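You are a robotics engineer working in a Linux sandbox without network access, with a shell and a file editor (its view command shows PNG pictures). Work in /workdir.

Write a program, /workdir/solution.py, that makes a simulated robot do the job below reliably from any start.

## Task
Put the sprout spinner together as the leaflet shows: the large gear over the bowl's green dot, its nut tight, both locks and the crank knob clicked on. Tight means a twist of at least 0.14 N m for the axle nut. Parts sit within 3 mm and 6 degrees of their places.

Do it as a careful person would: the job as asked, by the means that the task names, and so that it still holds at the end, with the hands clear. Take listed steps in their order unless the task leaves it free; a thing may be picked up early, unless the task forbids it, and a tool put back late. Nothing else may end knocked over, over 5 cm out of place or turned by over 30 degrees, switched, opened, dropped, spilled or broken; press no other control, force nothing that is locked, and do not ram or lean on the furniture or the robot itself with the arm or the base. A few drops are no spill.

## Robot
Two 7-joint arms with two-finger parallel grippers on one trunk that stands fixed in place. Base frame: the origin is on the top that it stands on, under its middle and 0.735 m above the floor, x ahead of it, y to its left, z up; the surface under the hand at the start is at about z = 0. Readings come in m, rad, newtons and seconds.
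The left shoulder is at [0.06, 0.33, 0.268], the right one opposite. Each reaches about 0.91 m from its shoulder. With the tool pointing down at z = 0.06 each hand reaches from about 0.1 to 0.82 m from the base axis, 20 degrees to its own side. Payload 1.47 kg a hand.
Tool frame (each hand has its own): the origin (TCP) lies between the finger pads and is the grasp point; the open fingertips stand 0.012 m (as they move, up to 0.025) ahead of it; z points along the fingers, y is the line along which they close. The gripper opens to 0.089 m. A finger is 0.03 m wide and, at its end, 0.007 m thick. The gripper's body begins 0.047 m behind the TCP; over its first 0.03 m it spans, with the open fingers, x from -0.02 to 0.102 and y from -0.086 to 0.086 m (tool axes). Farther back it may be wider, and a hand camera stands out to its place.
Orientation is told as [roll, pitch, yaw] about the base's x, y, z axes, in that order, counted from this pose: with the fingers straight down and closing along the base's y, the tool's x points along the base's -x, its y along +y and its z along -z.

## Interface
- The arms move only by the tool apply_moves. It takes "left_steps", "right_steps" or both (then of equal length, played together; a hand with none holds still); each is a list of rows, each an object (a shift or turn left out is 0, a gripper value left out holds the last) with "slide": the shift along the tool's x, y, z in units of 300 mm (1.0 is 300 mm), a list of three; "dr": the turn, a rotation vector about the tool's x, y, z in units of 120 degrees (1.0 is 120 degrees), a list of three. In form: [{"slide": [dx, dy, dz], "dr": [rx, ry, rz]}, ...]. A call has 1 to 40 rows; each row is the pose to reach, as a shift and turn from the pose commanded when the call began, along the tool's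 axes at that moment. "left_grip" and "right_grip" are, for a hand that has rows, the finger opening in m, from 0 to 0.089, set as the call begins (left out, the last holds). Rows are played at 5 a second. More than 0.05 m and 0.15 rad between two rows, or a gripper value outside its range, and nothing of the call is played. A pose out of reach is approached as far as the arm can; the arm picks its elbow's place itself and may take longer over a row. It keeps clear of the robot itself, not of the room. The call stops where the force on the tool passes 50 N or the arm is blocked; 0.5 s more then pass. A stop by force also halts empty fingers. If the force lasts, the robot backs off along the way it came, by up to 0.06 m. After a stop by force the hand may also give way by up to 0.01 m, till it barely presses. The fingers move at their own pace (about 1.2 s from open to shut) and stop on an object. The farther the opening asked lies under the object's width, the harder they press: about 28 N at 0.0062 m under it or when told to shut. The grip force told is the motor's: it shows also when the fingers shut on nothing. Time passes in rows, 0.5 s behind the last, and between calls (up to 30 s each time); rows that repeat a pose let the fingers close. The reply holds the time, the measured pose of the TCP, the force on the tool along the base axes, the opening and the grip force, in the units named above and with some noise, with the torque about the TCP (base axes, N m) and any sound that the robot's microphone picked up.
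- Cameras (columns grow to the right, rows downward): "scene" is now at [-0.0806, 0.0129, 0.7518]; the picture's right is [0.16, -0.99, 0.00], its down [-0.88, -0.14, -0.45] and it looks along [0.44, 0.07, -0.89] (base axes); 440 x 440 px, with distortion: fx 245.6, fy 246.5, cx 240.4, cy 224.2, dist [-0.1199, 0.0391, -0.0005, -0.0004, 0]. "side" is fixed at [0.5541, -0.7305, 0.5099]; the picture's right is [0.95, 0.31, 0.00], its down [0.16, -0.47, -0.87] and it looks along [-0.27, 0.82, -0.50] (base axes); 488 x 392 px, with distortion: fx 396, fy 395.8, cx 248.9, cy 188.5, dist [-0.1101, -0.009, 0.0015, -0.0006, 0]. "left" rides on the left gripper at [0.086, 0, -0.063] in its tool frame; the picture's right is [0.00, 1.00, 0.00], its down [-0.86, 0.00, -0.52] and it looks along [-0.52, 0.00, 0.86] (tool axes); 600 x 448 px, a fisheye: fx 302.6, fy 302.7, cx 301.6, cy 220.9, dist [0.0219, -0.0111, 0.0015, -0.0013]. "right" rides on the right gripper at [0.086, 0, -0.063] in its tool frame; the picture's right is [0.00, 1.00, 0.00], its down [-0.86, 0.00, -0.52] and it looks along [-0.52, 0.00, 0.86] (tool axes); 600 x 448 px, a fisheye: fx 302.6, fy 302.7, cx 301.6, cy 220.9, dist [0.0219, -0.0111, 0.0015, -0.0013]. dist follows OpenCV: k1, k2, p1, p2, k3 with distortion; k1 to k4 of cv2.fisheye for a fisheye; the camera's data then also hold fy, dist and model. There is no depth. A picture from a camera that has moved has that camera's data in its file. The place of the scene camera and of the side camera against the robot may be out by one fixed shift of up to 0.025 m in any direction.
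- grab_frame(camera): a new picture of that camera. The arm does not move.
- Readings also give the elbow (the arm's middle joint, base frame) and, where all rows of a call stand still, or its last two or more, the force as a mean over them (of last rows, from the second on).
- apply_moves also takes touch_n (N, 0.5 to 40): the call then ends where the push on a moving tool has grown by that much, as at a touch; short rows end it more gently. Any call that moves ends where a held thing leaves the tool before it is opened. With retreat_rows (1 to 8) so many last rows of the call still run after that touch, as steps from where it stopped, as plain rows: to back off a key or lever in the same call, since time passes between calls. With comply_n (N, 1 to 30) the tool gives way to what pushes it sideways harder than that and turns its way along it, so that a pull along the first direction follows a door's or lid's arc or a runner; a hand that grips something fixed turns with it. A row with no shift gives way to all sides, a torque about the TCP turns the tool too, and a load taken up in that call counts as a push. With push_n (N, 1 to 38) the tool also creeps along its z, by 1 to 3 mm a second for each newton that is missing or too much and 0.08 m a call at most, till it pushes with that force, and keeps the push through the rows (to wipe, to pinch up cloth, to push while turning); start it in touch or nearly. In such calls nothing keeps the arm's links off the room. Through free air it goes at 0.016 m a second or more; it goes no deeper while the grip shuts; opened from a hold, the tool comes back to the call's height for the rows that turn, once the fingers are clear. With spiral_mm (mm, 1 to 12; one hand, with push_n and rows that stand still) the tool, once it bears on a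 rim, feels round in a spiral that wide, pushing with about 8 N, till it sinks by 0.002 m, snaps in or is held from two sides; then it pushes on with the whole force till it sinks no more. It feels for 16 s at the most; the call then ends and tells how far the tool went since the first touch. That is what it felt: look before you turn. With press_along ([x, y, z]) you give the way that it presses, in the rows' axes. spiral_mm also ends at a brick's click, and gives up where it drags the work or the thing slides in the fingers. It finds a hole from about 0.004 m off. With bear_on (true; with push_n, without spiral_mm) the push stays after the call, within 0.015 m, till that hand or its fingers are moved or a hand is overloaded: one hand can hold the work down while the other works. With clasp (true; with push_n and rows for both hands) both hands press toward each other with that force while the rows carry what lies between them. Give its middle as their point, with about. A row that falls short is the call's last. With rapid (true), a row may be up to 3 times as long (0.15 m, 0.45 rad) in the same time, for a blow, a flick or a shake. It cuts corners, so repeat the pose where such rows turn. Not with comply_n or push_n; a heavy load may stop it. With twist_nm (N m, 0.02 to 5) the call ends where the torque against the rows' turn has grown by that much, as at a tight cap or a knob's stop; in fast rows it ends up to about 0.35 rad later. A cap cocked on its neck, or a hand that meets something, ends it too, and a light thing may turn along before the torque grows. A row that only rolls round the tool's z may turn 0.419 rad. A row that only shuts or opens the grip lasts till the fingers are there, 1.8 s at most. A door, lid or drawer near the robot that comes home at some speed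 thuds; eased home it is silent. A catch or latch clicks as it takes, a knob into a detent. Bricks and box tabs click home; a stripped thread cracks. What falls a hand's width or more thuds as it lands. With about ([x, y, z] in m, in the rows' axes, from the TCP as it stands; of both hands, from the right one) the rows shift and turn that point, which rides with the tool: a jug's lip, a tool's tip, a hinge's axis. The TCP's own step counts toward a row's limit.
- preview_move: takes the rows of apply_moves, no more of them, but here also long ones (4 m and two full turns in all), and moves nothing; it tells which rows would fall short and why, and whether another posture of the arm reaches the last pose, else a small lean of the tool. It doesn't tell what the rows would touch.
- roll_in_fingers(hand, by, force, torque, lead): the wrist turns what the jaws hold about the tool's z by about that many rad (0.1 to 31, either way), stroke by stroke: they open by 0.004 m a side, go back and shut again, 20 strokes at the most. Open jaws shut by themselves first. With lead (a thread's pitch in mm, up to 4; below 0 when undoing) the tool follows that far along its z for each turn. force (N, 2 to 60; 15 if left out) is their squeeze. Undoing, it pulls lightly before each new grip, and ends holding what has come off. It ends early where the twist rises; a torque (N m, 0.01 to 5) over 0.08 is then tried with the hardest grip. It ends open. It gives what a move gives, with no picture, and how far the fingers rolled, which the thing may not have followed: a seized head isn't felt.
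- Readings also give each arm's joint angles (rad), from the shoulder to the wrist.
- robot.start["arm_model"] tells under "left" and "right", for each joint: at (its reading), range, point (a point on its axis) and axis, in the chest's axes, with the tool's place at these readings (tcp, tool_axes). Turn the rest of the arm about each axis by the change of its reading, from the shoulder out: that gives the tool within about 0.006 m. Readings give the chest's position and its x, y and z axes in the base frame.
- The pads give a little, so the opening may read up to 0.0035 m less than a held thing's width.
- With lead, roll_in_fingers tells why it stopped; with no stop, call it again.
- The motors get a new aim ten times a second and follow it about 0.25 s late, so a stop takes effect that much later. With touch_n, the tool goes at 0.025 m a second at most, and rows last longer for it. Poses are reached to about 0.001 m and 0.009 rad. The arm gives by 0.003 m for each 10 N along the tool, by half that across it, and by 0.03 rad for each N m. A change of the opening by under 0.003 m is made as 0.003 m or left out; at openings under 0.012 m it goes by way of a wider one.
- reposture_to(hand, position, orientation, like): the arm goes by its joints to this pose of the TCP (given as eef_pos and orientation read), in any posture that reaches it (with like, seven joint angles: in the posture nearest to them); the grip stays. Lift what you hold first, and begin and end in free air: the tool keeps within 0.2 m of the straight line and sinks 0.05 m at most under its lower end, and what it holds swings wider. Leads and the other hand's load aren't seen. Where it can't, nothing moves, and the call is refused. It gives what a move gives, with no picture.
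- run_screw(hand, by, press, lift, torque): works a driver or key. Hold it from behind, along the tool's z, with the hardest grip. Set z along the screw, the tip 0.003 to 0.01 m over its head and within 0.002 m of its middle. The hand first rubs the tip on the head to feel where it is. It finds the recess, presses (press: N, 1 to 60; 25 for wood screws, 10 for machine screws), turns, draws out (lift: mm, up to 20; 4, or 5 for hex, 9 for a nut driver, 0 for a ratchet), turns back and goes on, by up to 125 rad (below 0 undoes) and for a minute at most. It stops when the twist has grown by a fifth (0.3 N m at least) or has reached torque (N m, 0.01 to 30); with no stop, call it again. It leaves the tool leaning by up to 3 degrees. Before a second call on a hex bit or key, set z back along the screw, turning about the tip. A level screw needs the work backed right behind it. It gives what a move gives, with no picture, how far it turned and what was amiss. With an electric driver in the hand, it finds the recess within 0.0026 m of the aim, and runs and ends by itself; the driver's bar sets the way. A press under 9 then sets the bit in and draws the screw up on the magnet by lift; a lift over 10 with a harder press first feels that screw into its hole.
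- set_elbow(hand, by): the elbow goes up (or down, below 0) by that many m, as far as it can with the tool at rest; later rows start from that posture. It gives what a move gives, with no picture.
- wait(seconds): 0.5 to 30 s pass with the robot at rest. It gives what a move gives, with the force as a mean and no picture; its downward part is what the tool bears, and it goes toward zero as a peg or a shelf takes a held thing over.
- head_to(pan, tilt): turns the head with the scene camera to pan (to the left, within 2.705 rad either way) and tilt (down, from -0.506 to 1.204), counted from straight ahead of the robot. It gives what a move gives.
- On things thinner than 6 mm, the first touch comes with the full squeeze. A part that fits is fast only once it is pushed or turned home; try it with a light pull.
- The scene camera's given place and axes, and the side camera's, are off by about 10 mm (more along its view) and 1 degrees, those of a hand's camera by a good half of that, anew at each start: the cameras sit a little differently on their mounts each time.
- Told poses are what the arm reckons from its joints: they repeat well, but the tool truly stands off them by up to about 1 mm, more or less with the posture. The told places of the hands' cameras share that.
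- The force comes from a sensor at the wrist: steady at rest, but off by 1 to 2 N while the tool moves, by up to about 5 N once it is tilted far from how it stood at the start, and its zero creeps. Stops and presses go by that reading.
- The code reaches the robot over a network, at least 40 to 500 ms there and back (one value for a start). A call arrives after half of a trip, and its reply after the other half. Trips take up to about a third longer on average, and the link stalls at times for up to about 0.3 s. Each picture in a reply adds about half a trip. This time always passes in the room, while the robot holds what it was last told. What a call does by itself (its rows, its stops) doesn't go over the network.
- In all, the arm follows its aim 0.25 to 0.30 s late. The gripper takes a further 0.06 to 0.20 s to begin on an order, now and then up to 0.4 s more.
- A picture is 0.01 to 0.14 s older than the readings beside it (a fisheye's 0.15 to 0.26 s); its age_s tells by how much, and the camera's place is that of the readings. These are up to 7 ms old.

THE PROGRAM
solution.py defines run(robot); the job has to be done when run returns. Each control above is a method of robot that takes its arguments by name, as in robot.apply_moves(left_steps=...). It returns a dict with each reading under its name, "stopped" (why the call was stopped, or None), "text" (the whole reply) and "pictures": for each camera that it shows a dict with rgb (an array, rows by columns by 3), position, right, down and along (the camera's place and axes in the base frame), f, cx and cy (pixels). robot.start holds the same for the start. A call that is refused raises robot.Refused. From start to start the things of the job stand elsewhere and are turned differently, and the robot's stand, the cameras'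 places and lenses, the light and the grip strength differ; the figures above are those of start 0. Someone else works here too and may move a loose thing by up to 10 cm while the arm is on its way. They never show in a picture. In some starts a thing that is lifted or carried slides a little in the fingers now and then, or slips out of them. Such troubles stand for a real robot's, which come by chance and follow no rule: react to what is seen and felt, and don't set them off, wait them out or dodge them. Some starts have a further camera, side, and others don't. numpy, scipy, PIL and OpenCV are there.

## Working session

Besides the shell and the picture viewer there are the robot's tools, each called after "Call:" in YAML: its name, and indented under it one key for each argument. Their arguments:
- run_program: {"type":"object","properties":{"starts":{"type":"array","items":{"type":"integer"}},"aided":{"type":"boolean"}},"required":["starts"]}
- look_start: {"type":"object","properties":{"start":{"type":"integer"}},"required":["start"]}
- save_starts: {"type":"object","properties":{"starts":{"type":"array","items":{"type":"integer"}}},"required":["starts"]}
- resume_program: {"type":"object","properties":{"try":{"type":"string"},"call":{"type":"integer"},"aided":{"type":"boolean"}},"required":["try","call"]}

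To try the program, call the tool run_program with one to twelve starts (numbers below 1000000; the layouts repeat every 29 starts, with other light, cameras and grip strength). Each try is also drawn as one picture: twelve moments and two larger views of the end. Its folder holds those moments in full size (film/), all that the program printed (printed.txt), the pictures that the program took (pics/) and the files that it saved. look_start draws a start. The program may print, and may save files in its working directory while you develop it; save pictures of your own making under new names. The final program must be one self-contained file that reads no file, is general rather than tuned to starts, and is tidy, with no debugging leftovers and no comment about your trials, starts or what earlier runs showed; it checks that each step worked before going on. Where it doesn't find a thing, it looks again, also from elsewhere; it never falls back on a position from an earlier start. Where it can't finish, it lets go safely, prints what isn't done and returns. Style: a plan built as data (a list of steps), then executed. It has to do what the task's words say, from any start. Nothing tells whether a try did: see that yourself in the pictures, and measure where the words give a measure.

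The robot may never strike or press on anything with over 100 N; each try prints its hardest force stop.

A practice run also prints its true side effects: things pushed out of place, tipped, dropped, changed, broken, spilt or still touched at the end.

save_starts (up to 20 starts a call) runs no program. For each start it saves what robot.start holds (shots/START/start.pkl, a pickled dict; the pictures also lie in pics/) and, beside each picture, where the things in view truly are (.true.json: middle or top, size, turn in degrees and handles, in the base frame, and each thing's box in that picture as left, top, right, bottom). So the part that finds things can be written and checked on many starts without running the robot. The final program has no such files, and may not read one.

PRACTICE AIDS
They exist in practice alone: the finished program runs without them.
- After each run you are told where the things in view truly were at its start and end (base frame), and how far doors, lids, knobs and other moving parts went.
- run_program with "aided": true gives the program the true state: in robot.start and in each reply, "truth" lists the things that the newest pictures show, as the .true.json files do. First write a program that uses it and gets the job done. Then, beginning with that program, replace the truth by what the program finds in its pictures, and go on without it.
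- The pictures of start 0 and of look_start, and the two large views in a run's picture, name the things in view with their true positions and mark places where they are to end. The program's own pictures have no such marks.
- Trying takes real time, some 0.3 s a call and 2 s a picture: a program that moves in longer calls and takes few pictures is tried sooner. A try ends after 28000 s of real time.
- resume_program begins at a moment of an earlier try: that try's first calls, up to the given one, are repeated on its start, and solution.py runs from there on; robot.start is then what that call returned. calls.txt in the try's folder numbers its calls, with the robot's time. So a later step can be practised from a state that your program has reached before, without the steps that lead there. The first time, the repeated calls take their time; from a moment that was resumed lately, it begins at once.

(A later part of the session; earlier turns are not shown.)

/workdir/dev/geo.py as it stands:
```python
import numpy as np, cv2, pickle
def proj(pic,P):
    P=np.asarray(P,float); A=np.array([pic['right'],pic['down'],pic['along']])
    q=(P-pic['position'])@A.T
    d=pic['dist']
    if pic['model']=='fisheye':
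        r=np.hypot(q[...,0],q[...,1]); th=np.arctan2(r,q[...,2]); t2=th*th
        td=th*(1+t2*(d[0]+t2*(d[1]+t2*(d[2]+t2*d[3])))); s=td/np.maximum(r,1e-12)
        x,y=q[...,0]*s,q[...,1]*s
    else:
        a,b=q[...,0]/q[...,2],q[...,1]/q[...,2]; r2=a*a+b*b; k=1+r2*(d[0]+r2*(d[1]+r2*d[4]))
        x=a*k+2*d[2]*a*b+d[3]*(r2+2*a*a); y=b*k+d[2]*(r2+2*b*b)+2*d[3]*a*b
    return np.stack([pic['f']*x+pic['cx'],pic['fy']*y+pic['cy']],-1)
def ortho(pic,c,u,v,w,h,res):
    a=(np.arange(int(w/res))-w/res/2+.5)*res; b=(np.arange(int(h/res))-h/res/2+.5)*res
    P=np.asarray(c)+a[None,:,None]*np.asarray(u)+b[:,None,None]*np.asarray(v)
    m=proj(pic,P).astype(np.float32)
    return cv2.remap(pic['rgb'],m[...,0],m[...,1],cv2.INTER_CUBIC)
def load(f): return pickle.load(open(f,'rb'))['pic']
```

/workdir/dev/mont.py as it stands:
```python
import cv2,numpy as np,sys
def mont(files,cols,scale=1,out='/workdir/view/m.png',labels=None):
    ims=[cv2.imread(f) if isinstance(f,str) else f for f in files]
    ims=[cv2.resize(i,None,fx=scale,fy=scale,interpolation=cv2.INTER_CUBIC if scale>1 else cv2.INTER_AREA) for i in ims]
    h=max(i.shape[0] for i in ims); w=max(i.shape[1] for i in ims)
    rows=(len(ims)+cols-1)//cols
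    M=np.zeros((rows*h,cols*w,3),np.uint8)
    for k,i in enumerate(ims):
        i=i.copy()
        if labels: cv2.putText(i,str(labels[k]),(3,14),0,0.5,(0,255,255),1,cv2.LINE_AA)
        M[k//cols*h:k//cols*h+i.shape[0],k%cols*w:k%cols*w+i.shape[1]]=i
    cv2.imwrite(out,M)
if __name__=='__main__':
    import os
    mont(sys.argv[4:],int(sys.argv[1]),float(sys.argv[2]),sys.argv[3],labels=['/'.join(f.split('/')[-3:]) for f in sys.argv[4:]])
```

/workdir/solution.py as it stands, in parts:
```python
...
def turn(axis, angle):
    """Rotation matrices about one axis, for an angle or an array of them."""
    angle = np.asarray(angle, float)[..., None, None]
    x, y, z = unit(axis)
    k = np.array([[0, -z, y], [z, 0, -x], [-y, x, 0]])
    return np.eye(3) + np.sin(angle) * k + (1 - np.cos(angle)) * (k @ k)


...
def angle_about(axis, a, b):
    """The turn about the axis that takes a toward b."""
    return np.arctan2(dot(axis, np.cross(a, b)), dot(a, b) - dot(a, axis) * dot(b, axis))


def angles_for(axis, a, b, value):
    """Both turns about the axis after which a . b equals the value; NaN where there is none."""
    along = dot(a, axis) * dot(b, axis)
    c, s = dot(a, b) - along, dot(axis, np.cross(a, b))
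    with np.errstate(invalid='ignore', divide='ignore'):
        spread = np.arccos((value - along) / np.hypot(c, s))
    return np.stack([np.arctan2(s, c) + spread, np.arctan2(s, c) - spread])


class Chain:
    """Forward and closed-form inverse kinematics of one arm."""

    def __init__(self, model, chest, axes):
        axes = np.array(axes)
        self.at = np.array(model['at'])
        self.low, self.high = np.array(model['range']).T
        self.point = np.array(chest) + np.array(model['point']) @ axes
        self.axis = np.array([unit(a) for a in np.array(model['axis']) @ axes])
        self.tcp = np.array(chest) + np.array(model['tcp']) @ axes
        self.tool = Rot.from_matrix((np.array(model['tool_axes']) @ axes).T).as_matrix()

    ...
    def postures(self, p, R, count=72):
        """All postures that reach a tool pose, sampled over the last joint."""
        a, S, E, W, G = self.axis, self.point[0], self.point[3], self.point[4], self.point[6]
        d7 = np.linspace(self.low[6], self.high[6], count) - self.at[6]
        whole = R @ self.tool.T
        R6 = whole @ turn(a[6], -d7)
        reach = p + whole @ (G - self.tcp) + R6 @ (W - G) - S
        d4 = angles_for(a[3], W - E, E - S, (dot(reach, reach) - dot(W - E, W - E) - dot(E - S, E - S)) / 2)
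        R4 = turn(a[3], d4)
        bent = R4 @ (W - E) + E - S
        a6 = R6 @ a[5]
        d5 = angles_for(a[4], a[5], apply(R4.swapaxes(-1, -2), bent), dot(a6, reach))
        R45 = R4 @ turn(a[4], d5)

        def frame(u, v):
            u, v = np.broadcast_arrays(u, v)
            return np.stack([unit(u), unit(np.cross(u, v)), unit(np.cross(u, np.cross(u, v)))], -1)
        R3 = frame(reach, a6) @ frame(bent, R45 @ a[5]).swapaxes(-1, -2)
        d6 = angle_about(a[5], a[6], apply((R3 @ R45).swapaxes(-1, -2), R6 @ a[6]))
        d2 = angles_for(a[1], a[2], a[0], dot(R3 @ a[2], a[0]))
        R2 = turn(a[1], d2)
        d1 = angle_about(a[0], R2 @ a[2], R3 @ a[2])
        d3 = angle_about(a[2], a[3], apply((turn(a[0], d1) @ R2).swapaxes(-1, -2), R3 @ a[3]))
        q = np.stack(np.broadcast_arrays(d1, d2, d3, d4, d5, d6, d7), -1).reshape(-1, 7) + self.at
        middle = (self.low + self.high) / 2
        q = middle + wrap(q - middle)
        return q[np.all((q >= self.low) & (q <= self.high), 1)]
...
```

View /workdir/view/m.png

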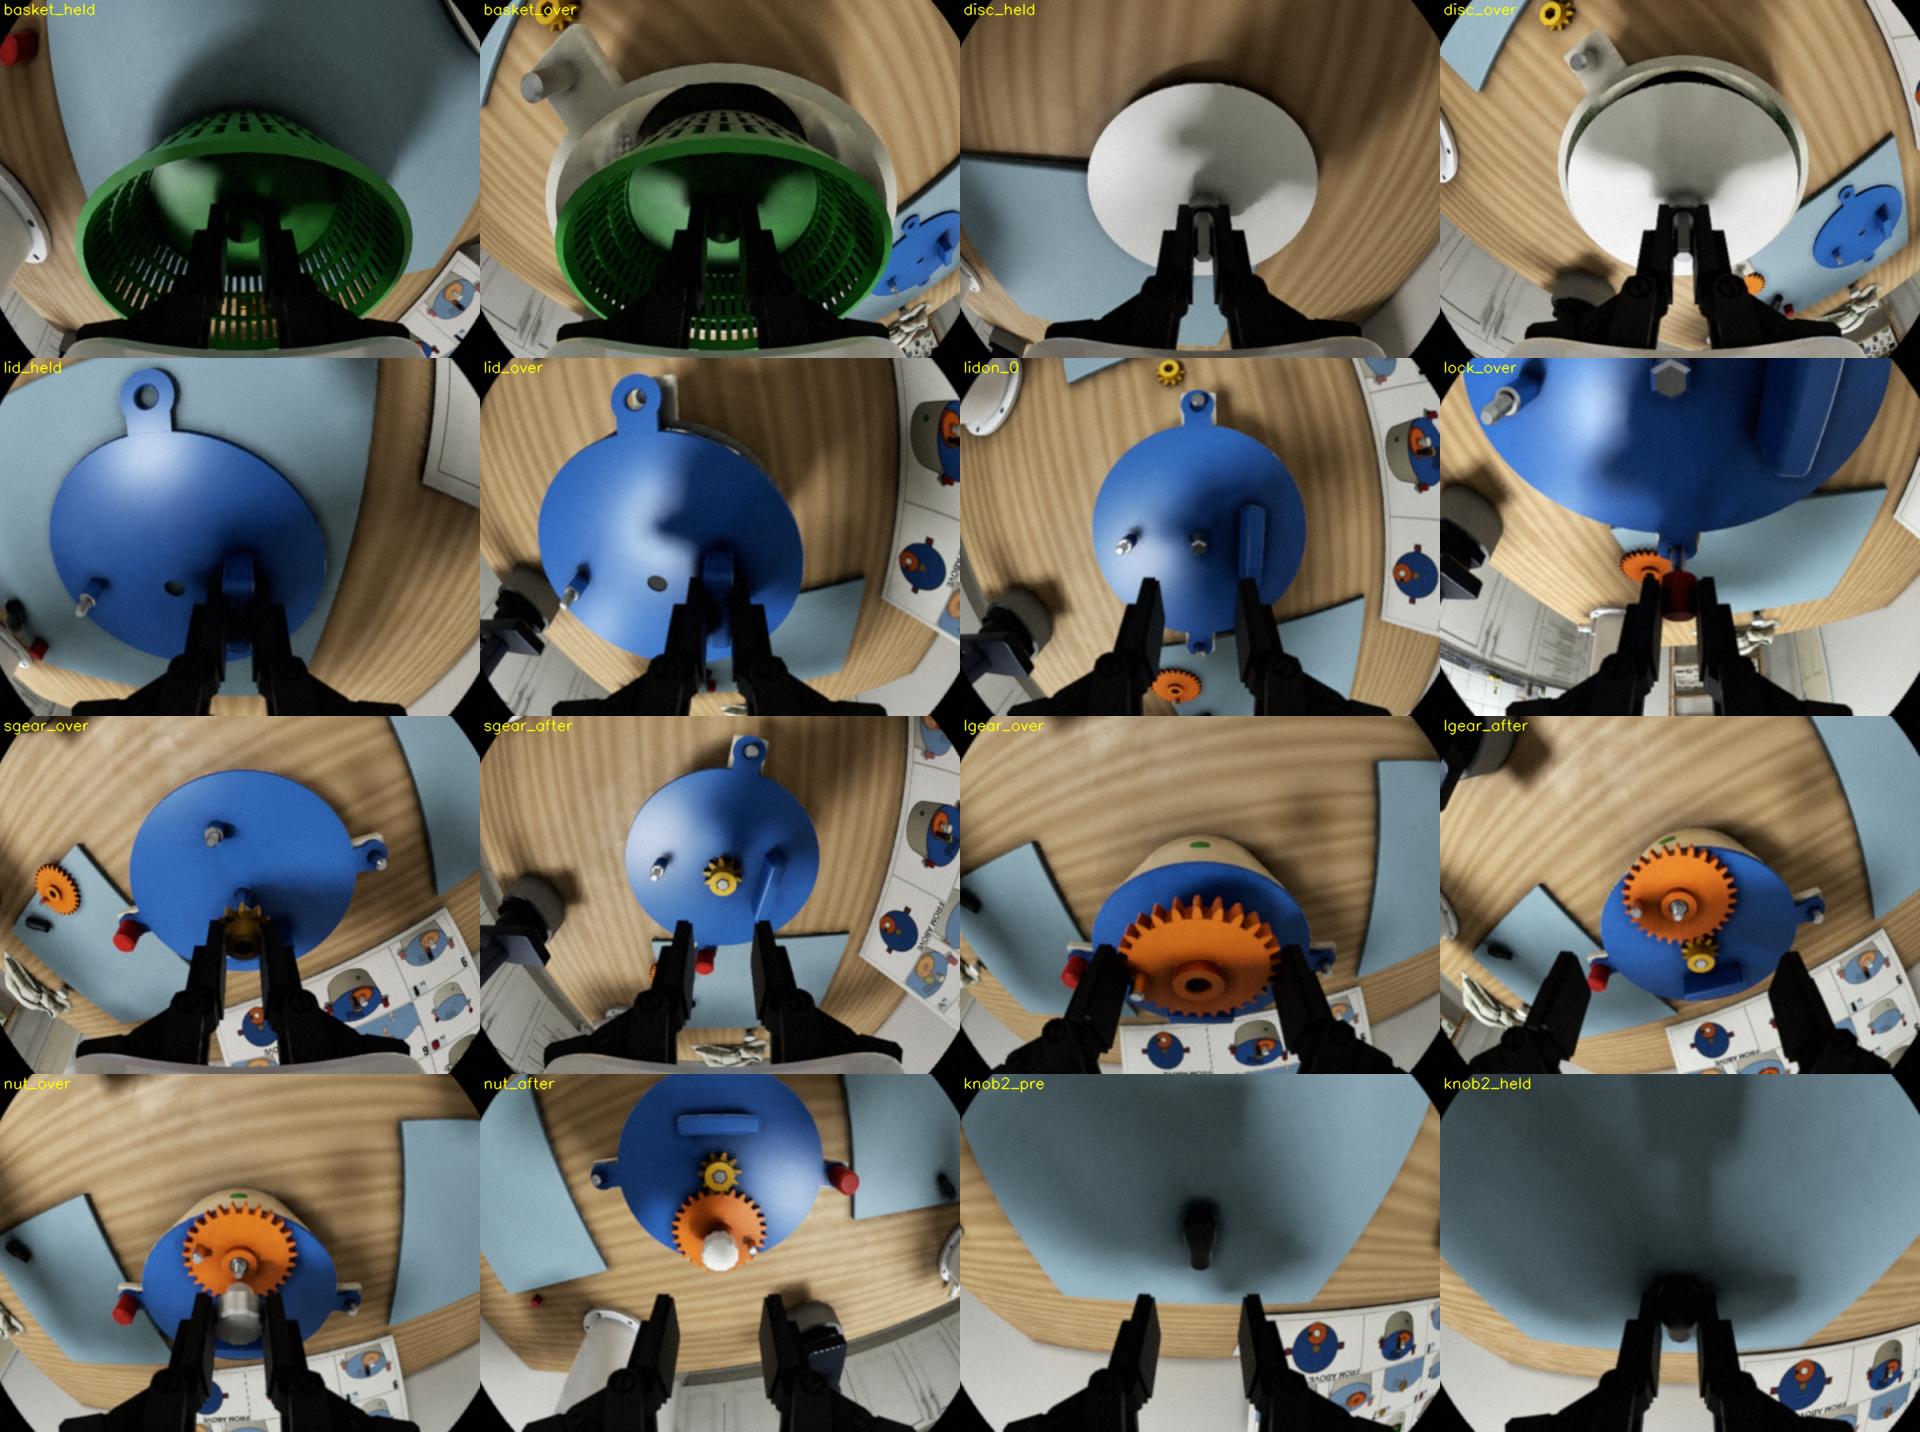

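```bash
mkdir -p /workdir/dev/src; cd /workdir/dev/src
cat > 00_head.py <<'E'
"""Puts the sprout spinner together with two arms.

PLAN, at the end of this file, lists the leaflet's steps. For each step the robot finds the part in its hand
cameras, plans a grip that suits both the part's resting place and its seat (setting it down in between where
none does), fits the part by feel and then checks it. Lengths are in metres unless a table says millimetres.
"""
import functools
import itertools
import math
from dataclasses import dataclass, field

import cv2
import numpy as np
from scipy import ndimage
from scipy.spatial.transform import Rotation

MM = 0.001
DEG = math.pi / 180
X, Y, Z = np.eye(3)


class Trouble(Exception):
    """An action did not have the effect it should have."""
E
cat > 10_geometry.py <<'E'
# ---------------------------------------------------------------- geometry

def length(v):
    return np.linalg.norm(v, axis=-1)


def unit(v):
    return np.asarray(v, float) / np.maximum(length(v), 1e-12)[..., None]


def dot(a, b):
    return np.sum(a * b, -1)


def wrap(angle, period=2 * math.pi):
    return (angle + period / 2) % period - period / 2


def ramp(value, zero, one):
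    """Goes from 0 to 1 while the value goes from `zero` to `one`."""
    return np.clip((value - zero) / (one - zero), 0, 1)


def circle(count):
    return np.arange(count) * 2 * math.pi / count


def heading(angle):
    return np.stack([np.cos(angle), np.sin(angle), np.zeros_like(angle)], -1)


def turn(axis, angle):
    """Rotation matrices about one axis, for an angle or an array of them."""
    angle = np.asarray(angle, float)[..., None, None]
    x, y, z = unit(axis)
    k = np.array([[0, -z, y], [z, 0, -x], [-y, x, 0]])
    return np.eye(3) + np.sin(angle) * k + (1 - np.cos(angle)) * (k @ k)


def apply(R, v):
    return (R @ np.asarray(v)[..., None])[..., 0]


def angle_about(axis, a, b):
    """The turn about the axis that takes a toward b."""
    return np.arctan2(dot(axis, np.cross(a, b)), dot(a, b) - dot(a, axis) * dot(b, axis))


def angle_between(a, b):
    return math.acos(np.clip(unit(a) @ unit(b), -1, 1))


def pose(R=np.eye(3), p=np.zeros(3)):
    """Homogeneous matrices from rotations and positions."""
    T = np.zeros(np.broadcast_shapes(np.shape(R)[:-2], np.shape(p)[:-1]) + (4, 4))
    T[..., :3, :3], T[..., :3, 3], T[..., 3, 3] = R, p, 1
    return T


def shift(v):
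    return pose(p=v)


def spin(axis, angle):
    return pose(turn(axis, angle))


def twist(v):
    """The pose made of a shift v[:3] and a rotation vector v[3:]."""
    return pose(Rotation.from_rotvec(v[3:]).as_matrix(), v[:3])


def untwist(T):
    return np.r_[T[:3, 3], Rotation.from_matrix(T[:3, :3]).as_rotvec()]


def inverse(T):
    return np.linalg.inv(T)


def carry(T, points):
    """Points given in the frames T, in the frame that T is given in."""
    points = np.asarray(points, float)
    if points.ndim == 1:
        return apply(T[..., :3, :3], points) + T[..., :3, 3]
    return points @ T[..., :3, :3].swapaxes(-1, -2) + T[..., None, :3, 3]


def place_of(T):
    return T[..., :3, 3]


def axis_of(T):
    return T[..., :3, 2]


def yaw_of(T):
    return math.atan2(T[1, 0] - T[0, 1], T[0, 0] + T[1, 1])


def tilt_of(T):
    return angle_between(axis_of(T), Z)


def levelled(T):
    return pose(turn(Z, yaw_of(T)), place_of(T))


def about(point, T):
    """The motion T, made about a point instead of the origin."""
    return shift(point) @ T @ shift(-np.asarray(point))


def line(start, end, step, swing):
    """Poses from just after `start` to `end`, at most `step` and `swing` apart."""
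    way = untwist(inverse(start) @ end)
    count = max(1, math.ceil(length(way[:3]) / step), math.ceil(length(way[3:]) / swing))
    return [start @ twist(way * (i + 1) / count) for i in range(count)]


@dataclass(frozen=True)
class Solid:
    """An upright frustum, in millimetres, drawn out to a rounded box by `core` and hollow if it has a `wall`."""
    z: tuple
    r: tuple
    at: tuple = (0, 0)
    core: tuple = (0, 0)
    wall: float = 0

    def distance(self, points):
        p = points / MM
        (z0, z1), (r0, r1) = self.z, self.r
        dx, dy = abs(p[..., 0] - self.at[0]) - self.core[0], abs(p[..., 1] - self.at[1]) - self.core[1]
        side = np.hypot(np.maximum(dx, 0), np.maximum(dy, 0)) + np.minimum(np.maximum(dx, dy), 0)
        side = side - r0 - (r1 - r0) * ramp(p[..., 2], z0, z1)
        if self.wall:
            side = np.maximum(side, -self.wall - side)
        end = np.maximum(z0 - p[..., 2], p[..., 2] - z1)
        return (np.hypot(np.maximum(side, 0), np.maximum(end, 0)) + np.minimum(np.maximum(side, end), 0)) * MM

    @functools.cached_property
    def rims(self):
        """Points round the lower and the upper edge, and the outward direction at each."""
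        (a, b), radius = self.core, max(self.r)
        steps = math.ceil(2 + 1.5 * math.sqrt(radius))
        cores, outs = [], []
        for quarter, (start, end) in enumerate(zip([(a, -b), (a, b), (-a, b), (-a, -b)],
                                                   [(a, b), (-a, b), (-a, -b), (a, -b)])):
            straight = np.linspace(start, end, math.ceil(math.dist(start, end) / 4), endpoint=False)
            cores += [*straight, *[end] * steps]
            outs += [quarter] * len(straight) + [quarter + i / steps for i in range(steps)]
        outs = heading(np.array(outs) * math.pi / 2)
        cores = np.c_[np.add(cores, self.at), np.zeros(len(outs))]
        return np.stack([(cores + r * outs + z * Z) * MM for z, r in zip(self.z, self.r)]), outs


def rod(z0, z1, r0, r1=None, **more):
    return Solid((z0, z1), (r0, r1 or r0), **more)
E
cat > 20_kinematics.py <<'E'
# ---------------------------------------------------------------- the robot's shape and kinematics

FINGERS_DOWN = np.diag([-1.0, 1.0, -1.0])
WIDEST = 0.0888
PAD_HALF_WIDTH = 15 * MM

# Balls that fill a finger: x, outward from the pad, back from the tip, radius (mm).
FINGER = [(x, 3.5, back + (1.5 if abs(x) > 10 else 0), 3.5) for back in (3.5, 8, 12.5) for x in (-11.5, -6, 0, 6, 11.5)]
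FINGER += [(x, 6, back, 6) for back in (21, 29, 37) for x in (-9, 0, 9)]
FINGER += [(x, out, back, r) for out, back, r in ((7, 47, 8), (16, 56, 10), (26, 65, 11), (30, 75, 12)) for x in (-8, 8)]
# Balls that fill the gripper's body, its plug and its camera: x, y, z in the tool frame, radius (mm).
BODY = [(0, y, -76, 26) for y in (-30, 0, 30)] + [(0, y, z, 38) for y in (-22, 22) for z in (-110, -140)]
BODY += [(0, 0, -175, 46), (0, 0, -215, 48), (50, 0, -100, 18)]
BODY += [(-47, y, z, 15) for y in (-8, 8) for z in (-89, -108)]
BODY += [(x, y, z, 14) for x in (78, 94) for y in (-10, 10) for z in (-66, -88)]


def fingertip(gap):
    """How far the tips stand ahead of the TCP: the fingers swing on links as they open."""
    return math.sqrt(0.055 ** 2 - (gap / 2 - 0.009) ** 2) - 0.0297


def finger_balls(gap):
    x, out, back, radius = np.array(FINGER).T * MM
    return np.concatenate([np.c_[x, side * (gap / 2 + out), fingertip(gap) - back, radius] for side in (-1, 1)])


def hand_balls(*gaps):
    return np.concatenate([np.array(BODY) * MM] + [finger_balls(gap) for gap in gaps])


def moved_balls(T, balls):
    centres = carry(T, balls[:, :3])
    return np.concatenate([centres, np.broadcast_to(balls[:, 3:], centres.shape[:-1] + (1,))], -1)


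def angles_for(axis, a, b, value):
    """Both turns about the axis after which a . b equals the value; NaN where there is none."""
    along = dot(a, axis) * dot(b, axis)
    c, s = dot(a, b) - along, dot(axis, np.cross(a, b))
    with np.errstate(invalid='ignore', divide='ignore'):
        spread = np.arccos((value - along) / np.hypot(c, s))
    return np.stack([np.arctan2(s, c) + spread, np.arctan2(s, c) - spread])


def frame_of(u, v):
    u, v = np.broadcast_arrays(u, v)
    w = np.cross(u, v)
    return np.stack([unit(u), unit(w), unit(np.cross(u, w))], -1)


class Chain:
    """Forward and closed-form inverse kinematics of one arm."""

    def __init__(self, model, chest, axes):
        axes = np.array(axes)
        self.at = np.array(model['at'])
        self.low, self.high = np.array(model['range']).T
        self.point = np.array(chest) + np.array(model['point']) @ axes
        self.axis = unit(np.array(model['axis']) @ axes)
        self.tool = pose(Rotation.from_matrix((np.array(model['tool_axes']) @ axes).T).as_matrix(),
                         np.array(chest) + np.array(model['tcp']) @ axes)
        self.shoulder, _, upper, elbow, wrist, _, _ = self.point
        fore = wrist + dot(elbow - wrist, self.axis[4]) * self.axis[4]
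        self.flesh = [(1, self.shoulder + t * (upper - self.shoulder), 0.075) for t in (0.35, 0.65)]
        self.flesh += [(2, elbow, 0.105), (4, wrist, 0.075)]
        self.flesh += [(3, fore + t * (wrist - fore), 0.065) for t in (0.2, 0.4, 0.6, 0.8)]

    def links(self, q):
        """For postures q, each link's motion away from the model's posture."""
        motions = [about(self.point[j], spin(self.axis[j], q[..., j] - self.at[j])) for j in range(7)]
        return list(itertools.accumulate(motions, np.matmul))

    def forward(self, q):
        return self.links(q)[6] @ self.tool

    def balls(self, q):
        links = self.links(q)
        return np.concatenate([moved_balls(links[j], np.r_[p, r][None]) for j, p, r in self.flesh], -2)

    def postures(self, tool, count=96):
        """All postures that reach a tool pose, sampled over the last joint."""
        a, S, E, W, G = self.axis, self.point[0], self.point[3], self.point[4], self.point[6]
        d7 = np.linspace(self.low[6], self.high[6], count) - self.at[6]
        whole = tool @ inverse(self.tool)
        R6 = whole[:3, :3] @ turn(a[6], -d7)
        reach = carry(whole, G) + R6 @ (W - G) - S
        d4 = angles_for(a[3], W - E, E - S, (dot(reach, reach) - dot(W - E, W - E) - dot(E - S, E - S)) / 2)
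        R4 = turn(a[3], d4)
        bent = R4 @ (W - E) + E - S
        a6 = R6 @ a[5]
        d5 = angles_for(a[4], a[5], apply(R4.swapaxes(-1, -2), bent), dot(a6, reach))
        R45 = R4 @ turn(a[4], d5)
        R3 = frame_of(reach, a6) @ frame_of(bent, R45 @ a[5]).swapaxes(-1, -2)
        d6 = angle_about(a[5], a[6], apply((R3 @ R45).swapaxes(-1, -2), R6 @ a[6]))
        d2 = angles_for(a[1], a[2], a[0], dot(R3 @ a[2], a[0]))
        R2 = turn(a[1], d2)
        d1 = angle_about(a[0], R2 @ a[2], R3 @ a[2])
        d3 = angle_about(a[2], a[3], apply((turn(a[0], d1) @ R2).swapaxes(-1, -2), R3 @ a[3]))
        q = np.stack(np.broadcast_arrays(d1, d2, d3, d4, d5, d6, d7), -1).reshape(-1, 7) + self.at
        middle = (self.low + self.high) / 2
        q = middle + wrap(q - middle)
        return q[np.all((q >= self.low) & (q <= self.high), 1)]

    def strain(self, q):
        """How awkward postures are: elbow swung aside, wrist twisted, arm stretched, joints near their ends."""
        room = np.minimum(q - self.low, self.high - q)
        return (0.6 * q[..., 2] ** 2 + 0.25 * q[..., 4] ** 2 + 3 * (ramp(room, 0.4, 0) ** 2).sum(-1)
                + 3 * ramp(q[..., 3], 1.0, 0.4) ** 2 + 10 * ramp(q[..., 1], -1.0, -1.6))

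    def posture(self, tool, near=None):
        """The easiest posture for a tool pose, or None."""
        q = self.postures(tool)
        q = q[self.strain(q) < 4]
        if not len(q):
            return None
        return q[np.argmin(self.strain(q) + (0 if near is None else 0.5 * dot(q - near, q - near)))]
E
cd /workdir; cat > dev/build.py <<'E'
import sys,glob,os
def source(extra=()):
    files=sorted(glob.glob('/workdir/dev/src/[0-9]*.py'))
    return '\n\n'.join(open(f).read() for f in files+list(extra))
if __name__=='__main__':
    s=source(sys.argv[1:]); open('/workdir/solution.py','w').write(s); compile(s,'solution.py','exec'); print(len(s.split('\n')),'lines')
E
cat > dev/S.py <<'E'
import glob as _g
for _f in sorted(_g.glob('/workdir/dev/src/[0-9]*.py')): exec(compile(open(_f).read(),_f,'exec'))
import pickle, sys, time, glob, os
np.set_printoptions(precision=3,suppress=True,linewidth=220)
def start(s): return pickle.load(open(f'/workdir/shots/{s}/start.pkl','rb'))
E
cat > dev/t10.py <<'E'
from S import *
from geo import proj
from mont import mont
ims=[]
for s,cam in ((0,'scene'),(0,'side'),(1,'scene'),(1,'side'),(12,'scene'),(17,'scene')):
    st=start(s); pic=st['pictures'][cam]; im=cv2.resize(pic['rgb'][:,:,::-1],None,fx=1.5,fy=1.5)
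    for h in('left','right'):
        c=Chain(st['arm_model'][h],st['chest position'],st['chest axes']); q=np.array(st[h+'_joint angles'])
        T=c.forward(q); print(s,h,q,(place_of(T)-st[h+'_eef_pos'])*1000,c.posture(T),c.strain(q))
        B=np.r_[c.balls(q),moved_balls(T,hand_balls(WIDEST)),[np.r_[c.shoulder,.11]]]
        for b in B:
            d=(b[:3]-pic['position'])@pic['along']
            if d<.05: continue
            uv=proj(pic,b[:3])*1.5
            if abs(uv).max()<2000: cv2.circle(im,tuple(uv.astype(int)),int(1.5*pic['f']*b[3]/d),(0,0,255),1)
    ims.append(im)
t=time.time(); [c.posture(T) for i in range(100)]; print((time.time()-t)*10,'ms')
mont(ims,3,0.85)
E
cd dev; python3 t10.py; tail -22 ../runs/016_start0/calls.txt | cut -c1-200
```

```text
0 left [-0.637 -0.367  0.229  2.25   0.086  1.251  2.693] [-0.072  0.217 -0.149] [-0.716 -0.375  0.297  2.249  0.113  1.254  2.669] 0.06135176687499981
0 right [ 0.707  0.026  0.112  1.625 -0.003  1.492 -2.323] [-0.156  0.068 -0.185] [ 1.629  0.038 -0.832  1.625  0.028  1.492 -2.347] 0.0075286500000000004
0 left [-0.637 -0.367  0.229  2.25   0.086  1.251  2.693] [-0.072  0.217 -0.149] [-0.716 -0.375  0.297  2.249  0.113  1.254  2.669] 0.06135176687499981
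0 right [ 0.707  0.026  0.112  1.625 -0.003  1.492 -2.323] [-0.156  0.068 -0.185] [ 1.629  0.038 -0.832  1.625  0.028  1.492 -2.347] 0.0075286500000000004
1 left [ 0.822 -0.396 -0.206  2.063 -0.079  1.468 -2.499] [0.26  0.131 0.025] [ 0.472 -0.387  0.07   2.064  0.027  1.465 -2.604] 0.027021849999999997
1 right [ 1.365 -0.473 -0.836  2.199 -0.361  1.29  -2.452] [-0.047  0.368  0.467] [ 0.771 -0.317 -0.352  2.212 -0.116  1.229 -2.669] 0.45191784999999995
1 left [ 0.822 -0.396 -0.206  2.063 -0.079  1.468 -2.499] [0.26  0.131 0.025] [ 0.472 -0.387  0.07   2.064  0.027  1.465 -2.604] 0.027021849999999997
1 right [ 1.365 -0.473 -0.836  2.199 -0.361  1.29  -2.452] [-0.047  0.368  0.467] [ 0.771 -0.317 -0.352  2.212 -0.116  1.229 -2.669] 0.45191784999999995
12 left [-0.723 -0.565  0.239  2.15   0.124  1.543  2.621] [ 0.124 -0.089 -0.343] [-0.611 -0.553  0.162  2.151  0.082  1.537  2.669] 0.0381166
12 right [ 0.588  0.218  0.168  1.585 -0.038  1.34  -2.381] [0.417 0.062 0.283] [ 0.763  0.215 -0.032  1.585  0.006  1.339 -2.411] 0.017295400000000002
17 left [ 0.436  0.103  0.234  1.698 -0.024  1.344 -2.466] [ 0.183  0.623 -0.111] [ 0.552  0.101  0.111  1.698 -0.011  1.344 -2.476] 0.0329976
17 right [-1.403 -0.265 -0.028  2.009 -0.007  1.398  1.712] [ 0.253  0.048 -0.097] [-1.441 -0.265  0.005  2.009  0.002  1.398  1.704] 0.00048265000000000005
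1.3397479057312012 ms
207 440.9 s apply_moves
208 442.7 s reposture_to
209 444.4 s apply_moves
210 444.5 s grab_frame
211 447.9 s apply_moves
212 448.1 s grab_frame
213 449.7 s apply_moves
214 451.2 s apply_moves
215 451.4 s grab_frame
216 451.6 s grab_frame
217 453.4 s apply_moves
218 457.6 s reposture_to
219 457.7 s grab_frame
220 458.7 s reposture_to
221 460.7 s apply_moves
222 460.9 s grab_frame
223 463.9 s apply_moves
224 465.4 s apply_moves
225 465.5 s grab_frame
226 467.1 s apply_moves
227 467.3 s grab_frame
228 469.1 s apply_moves
```

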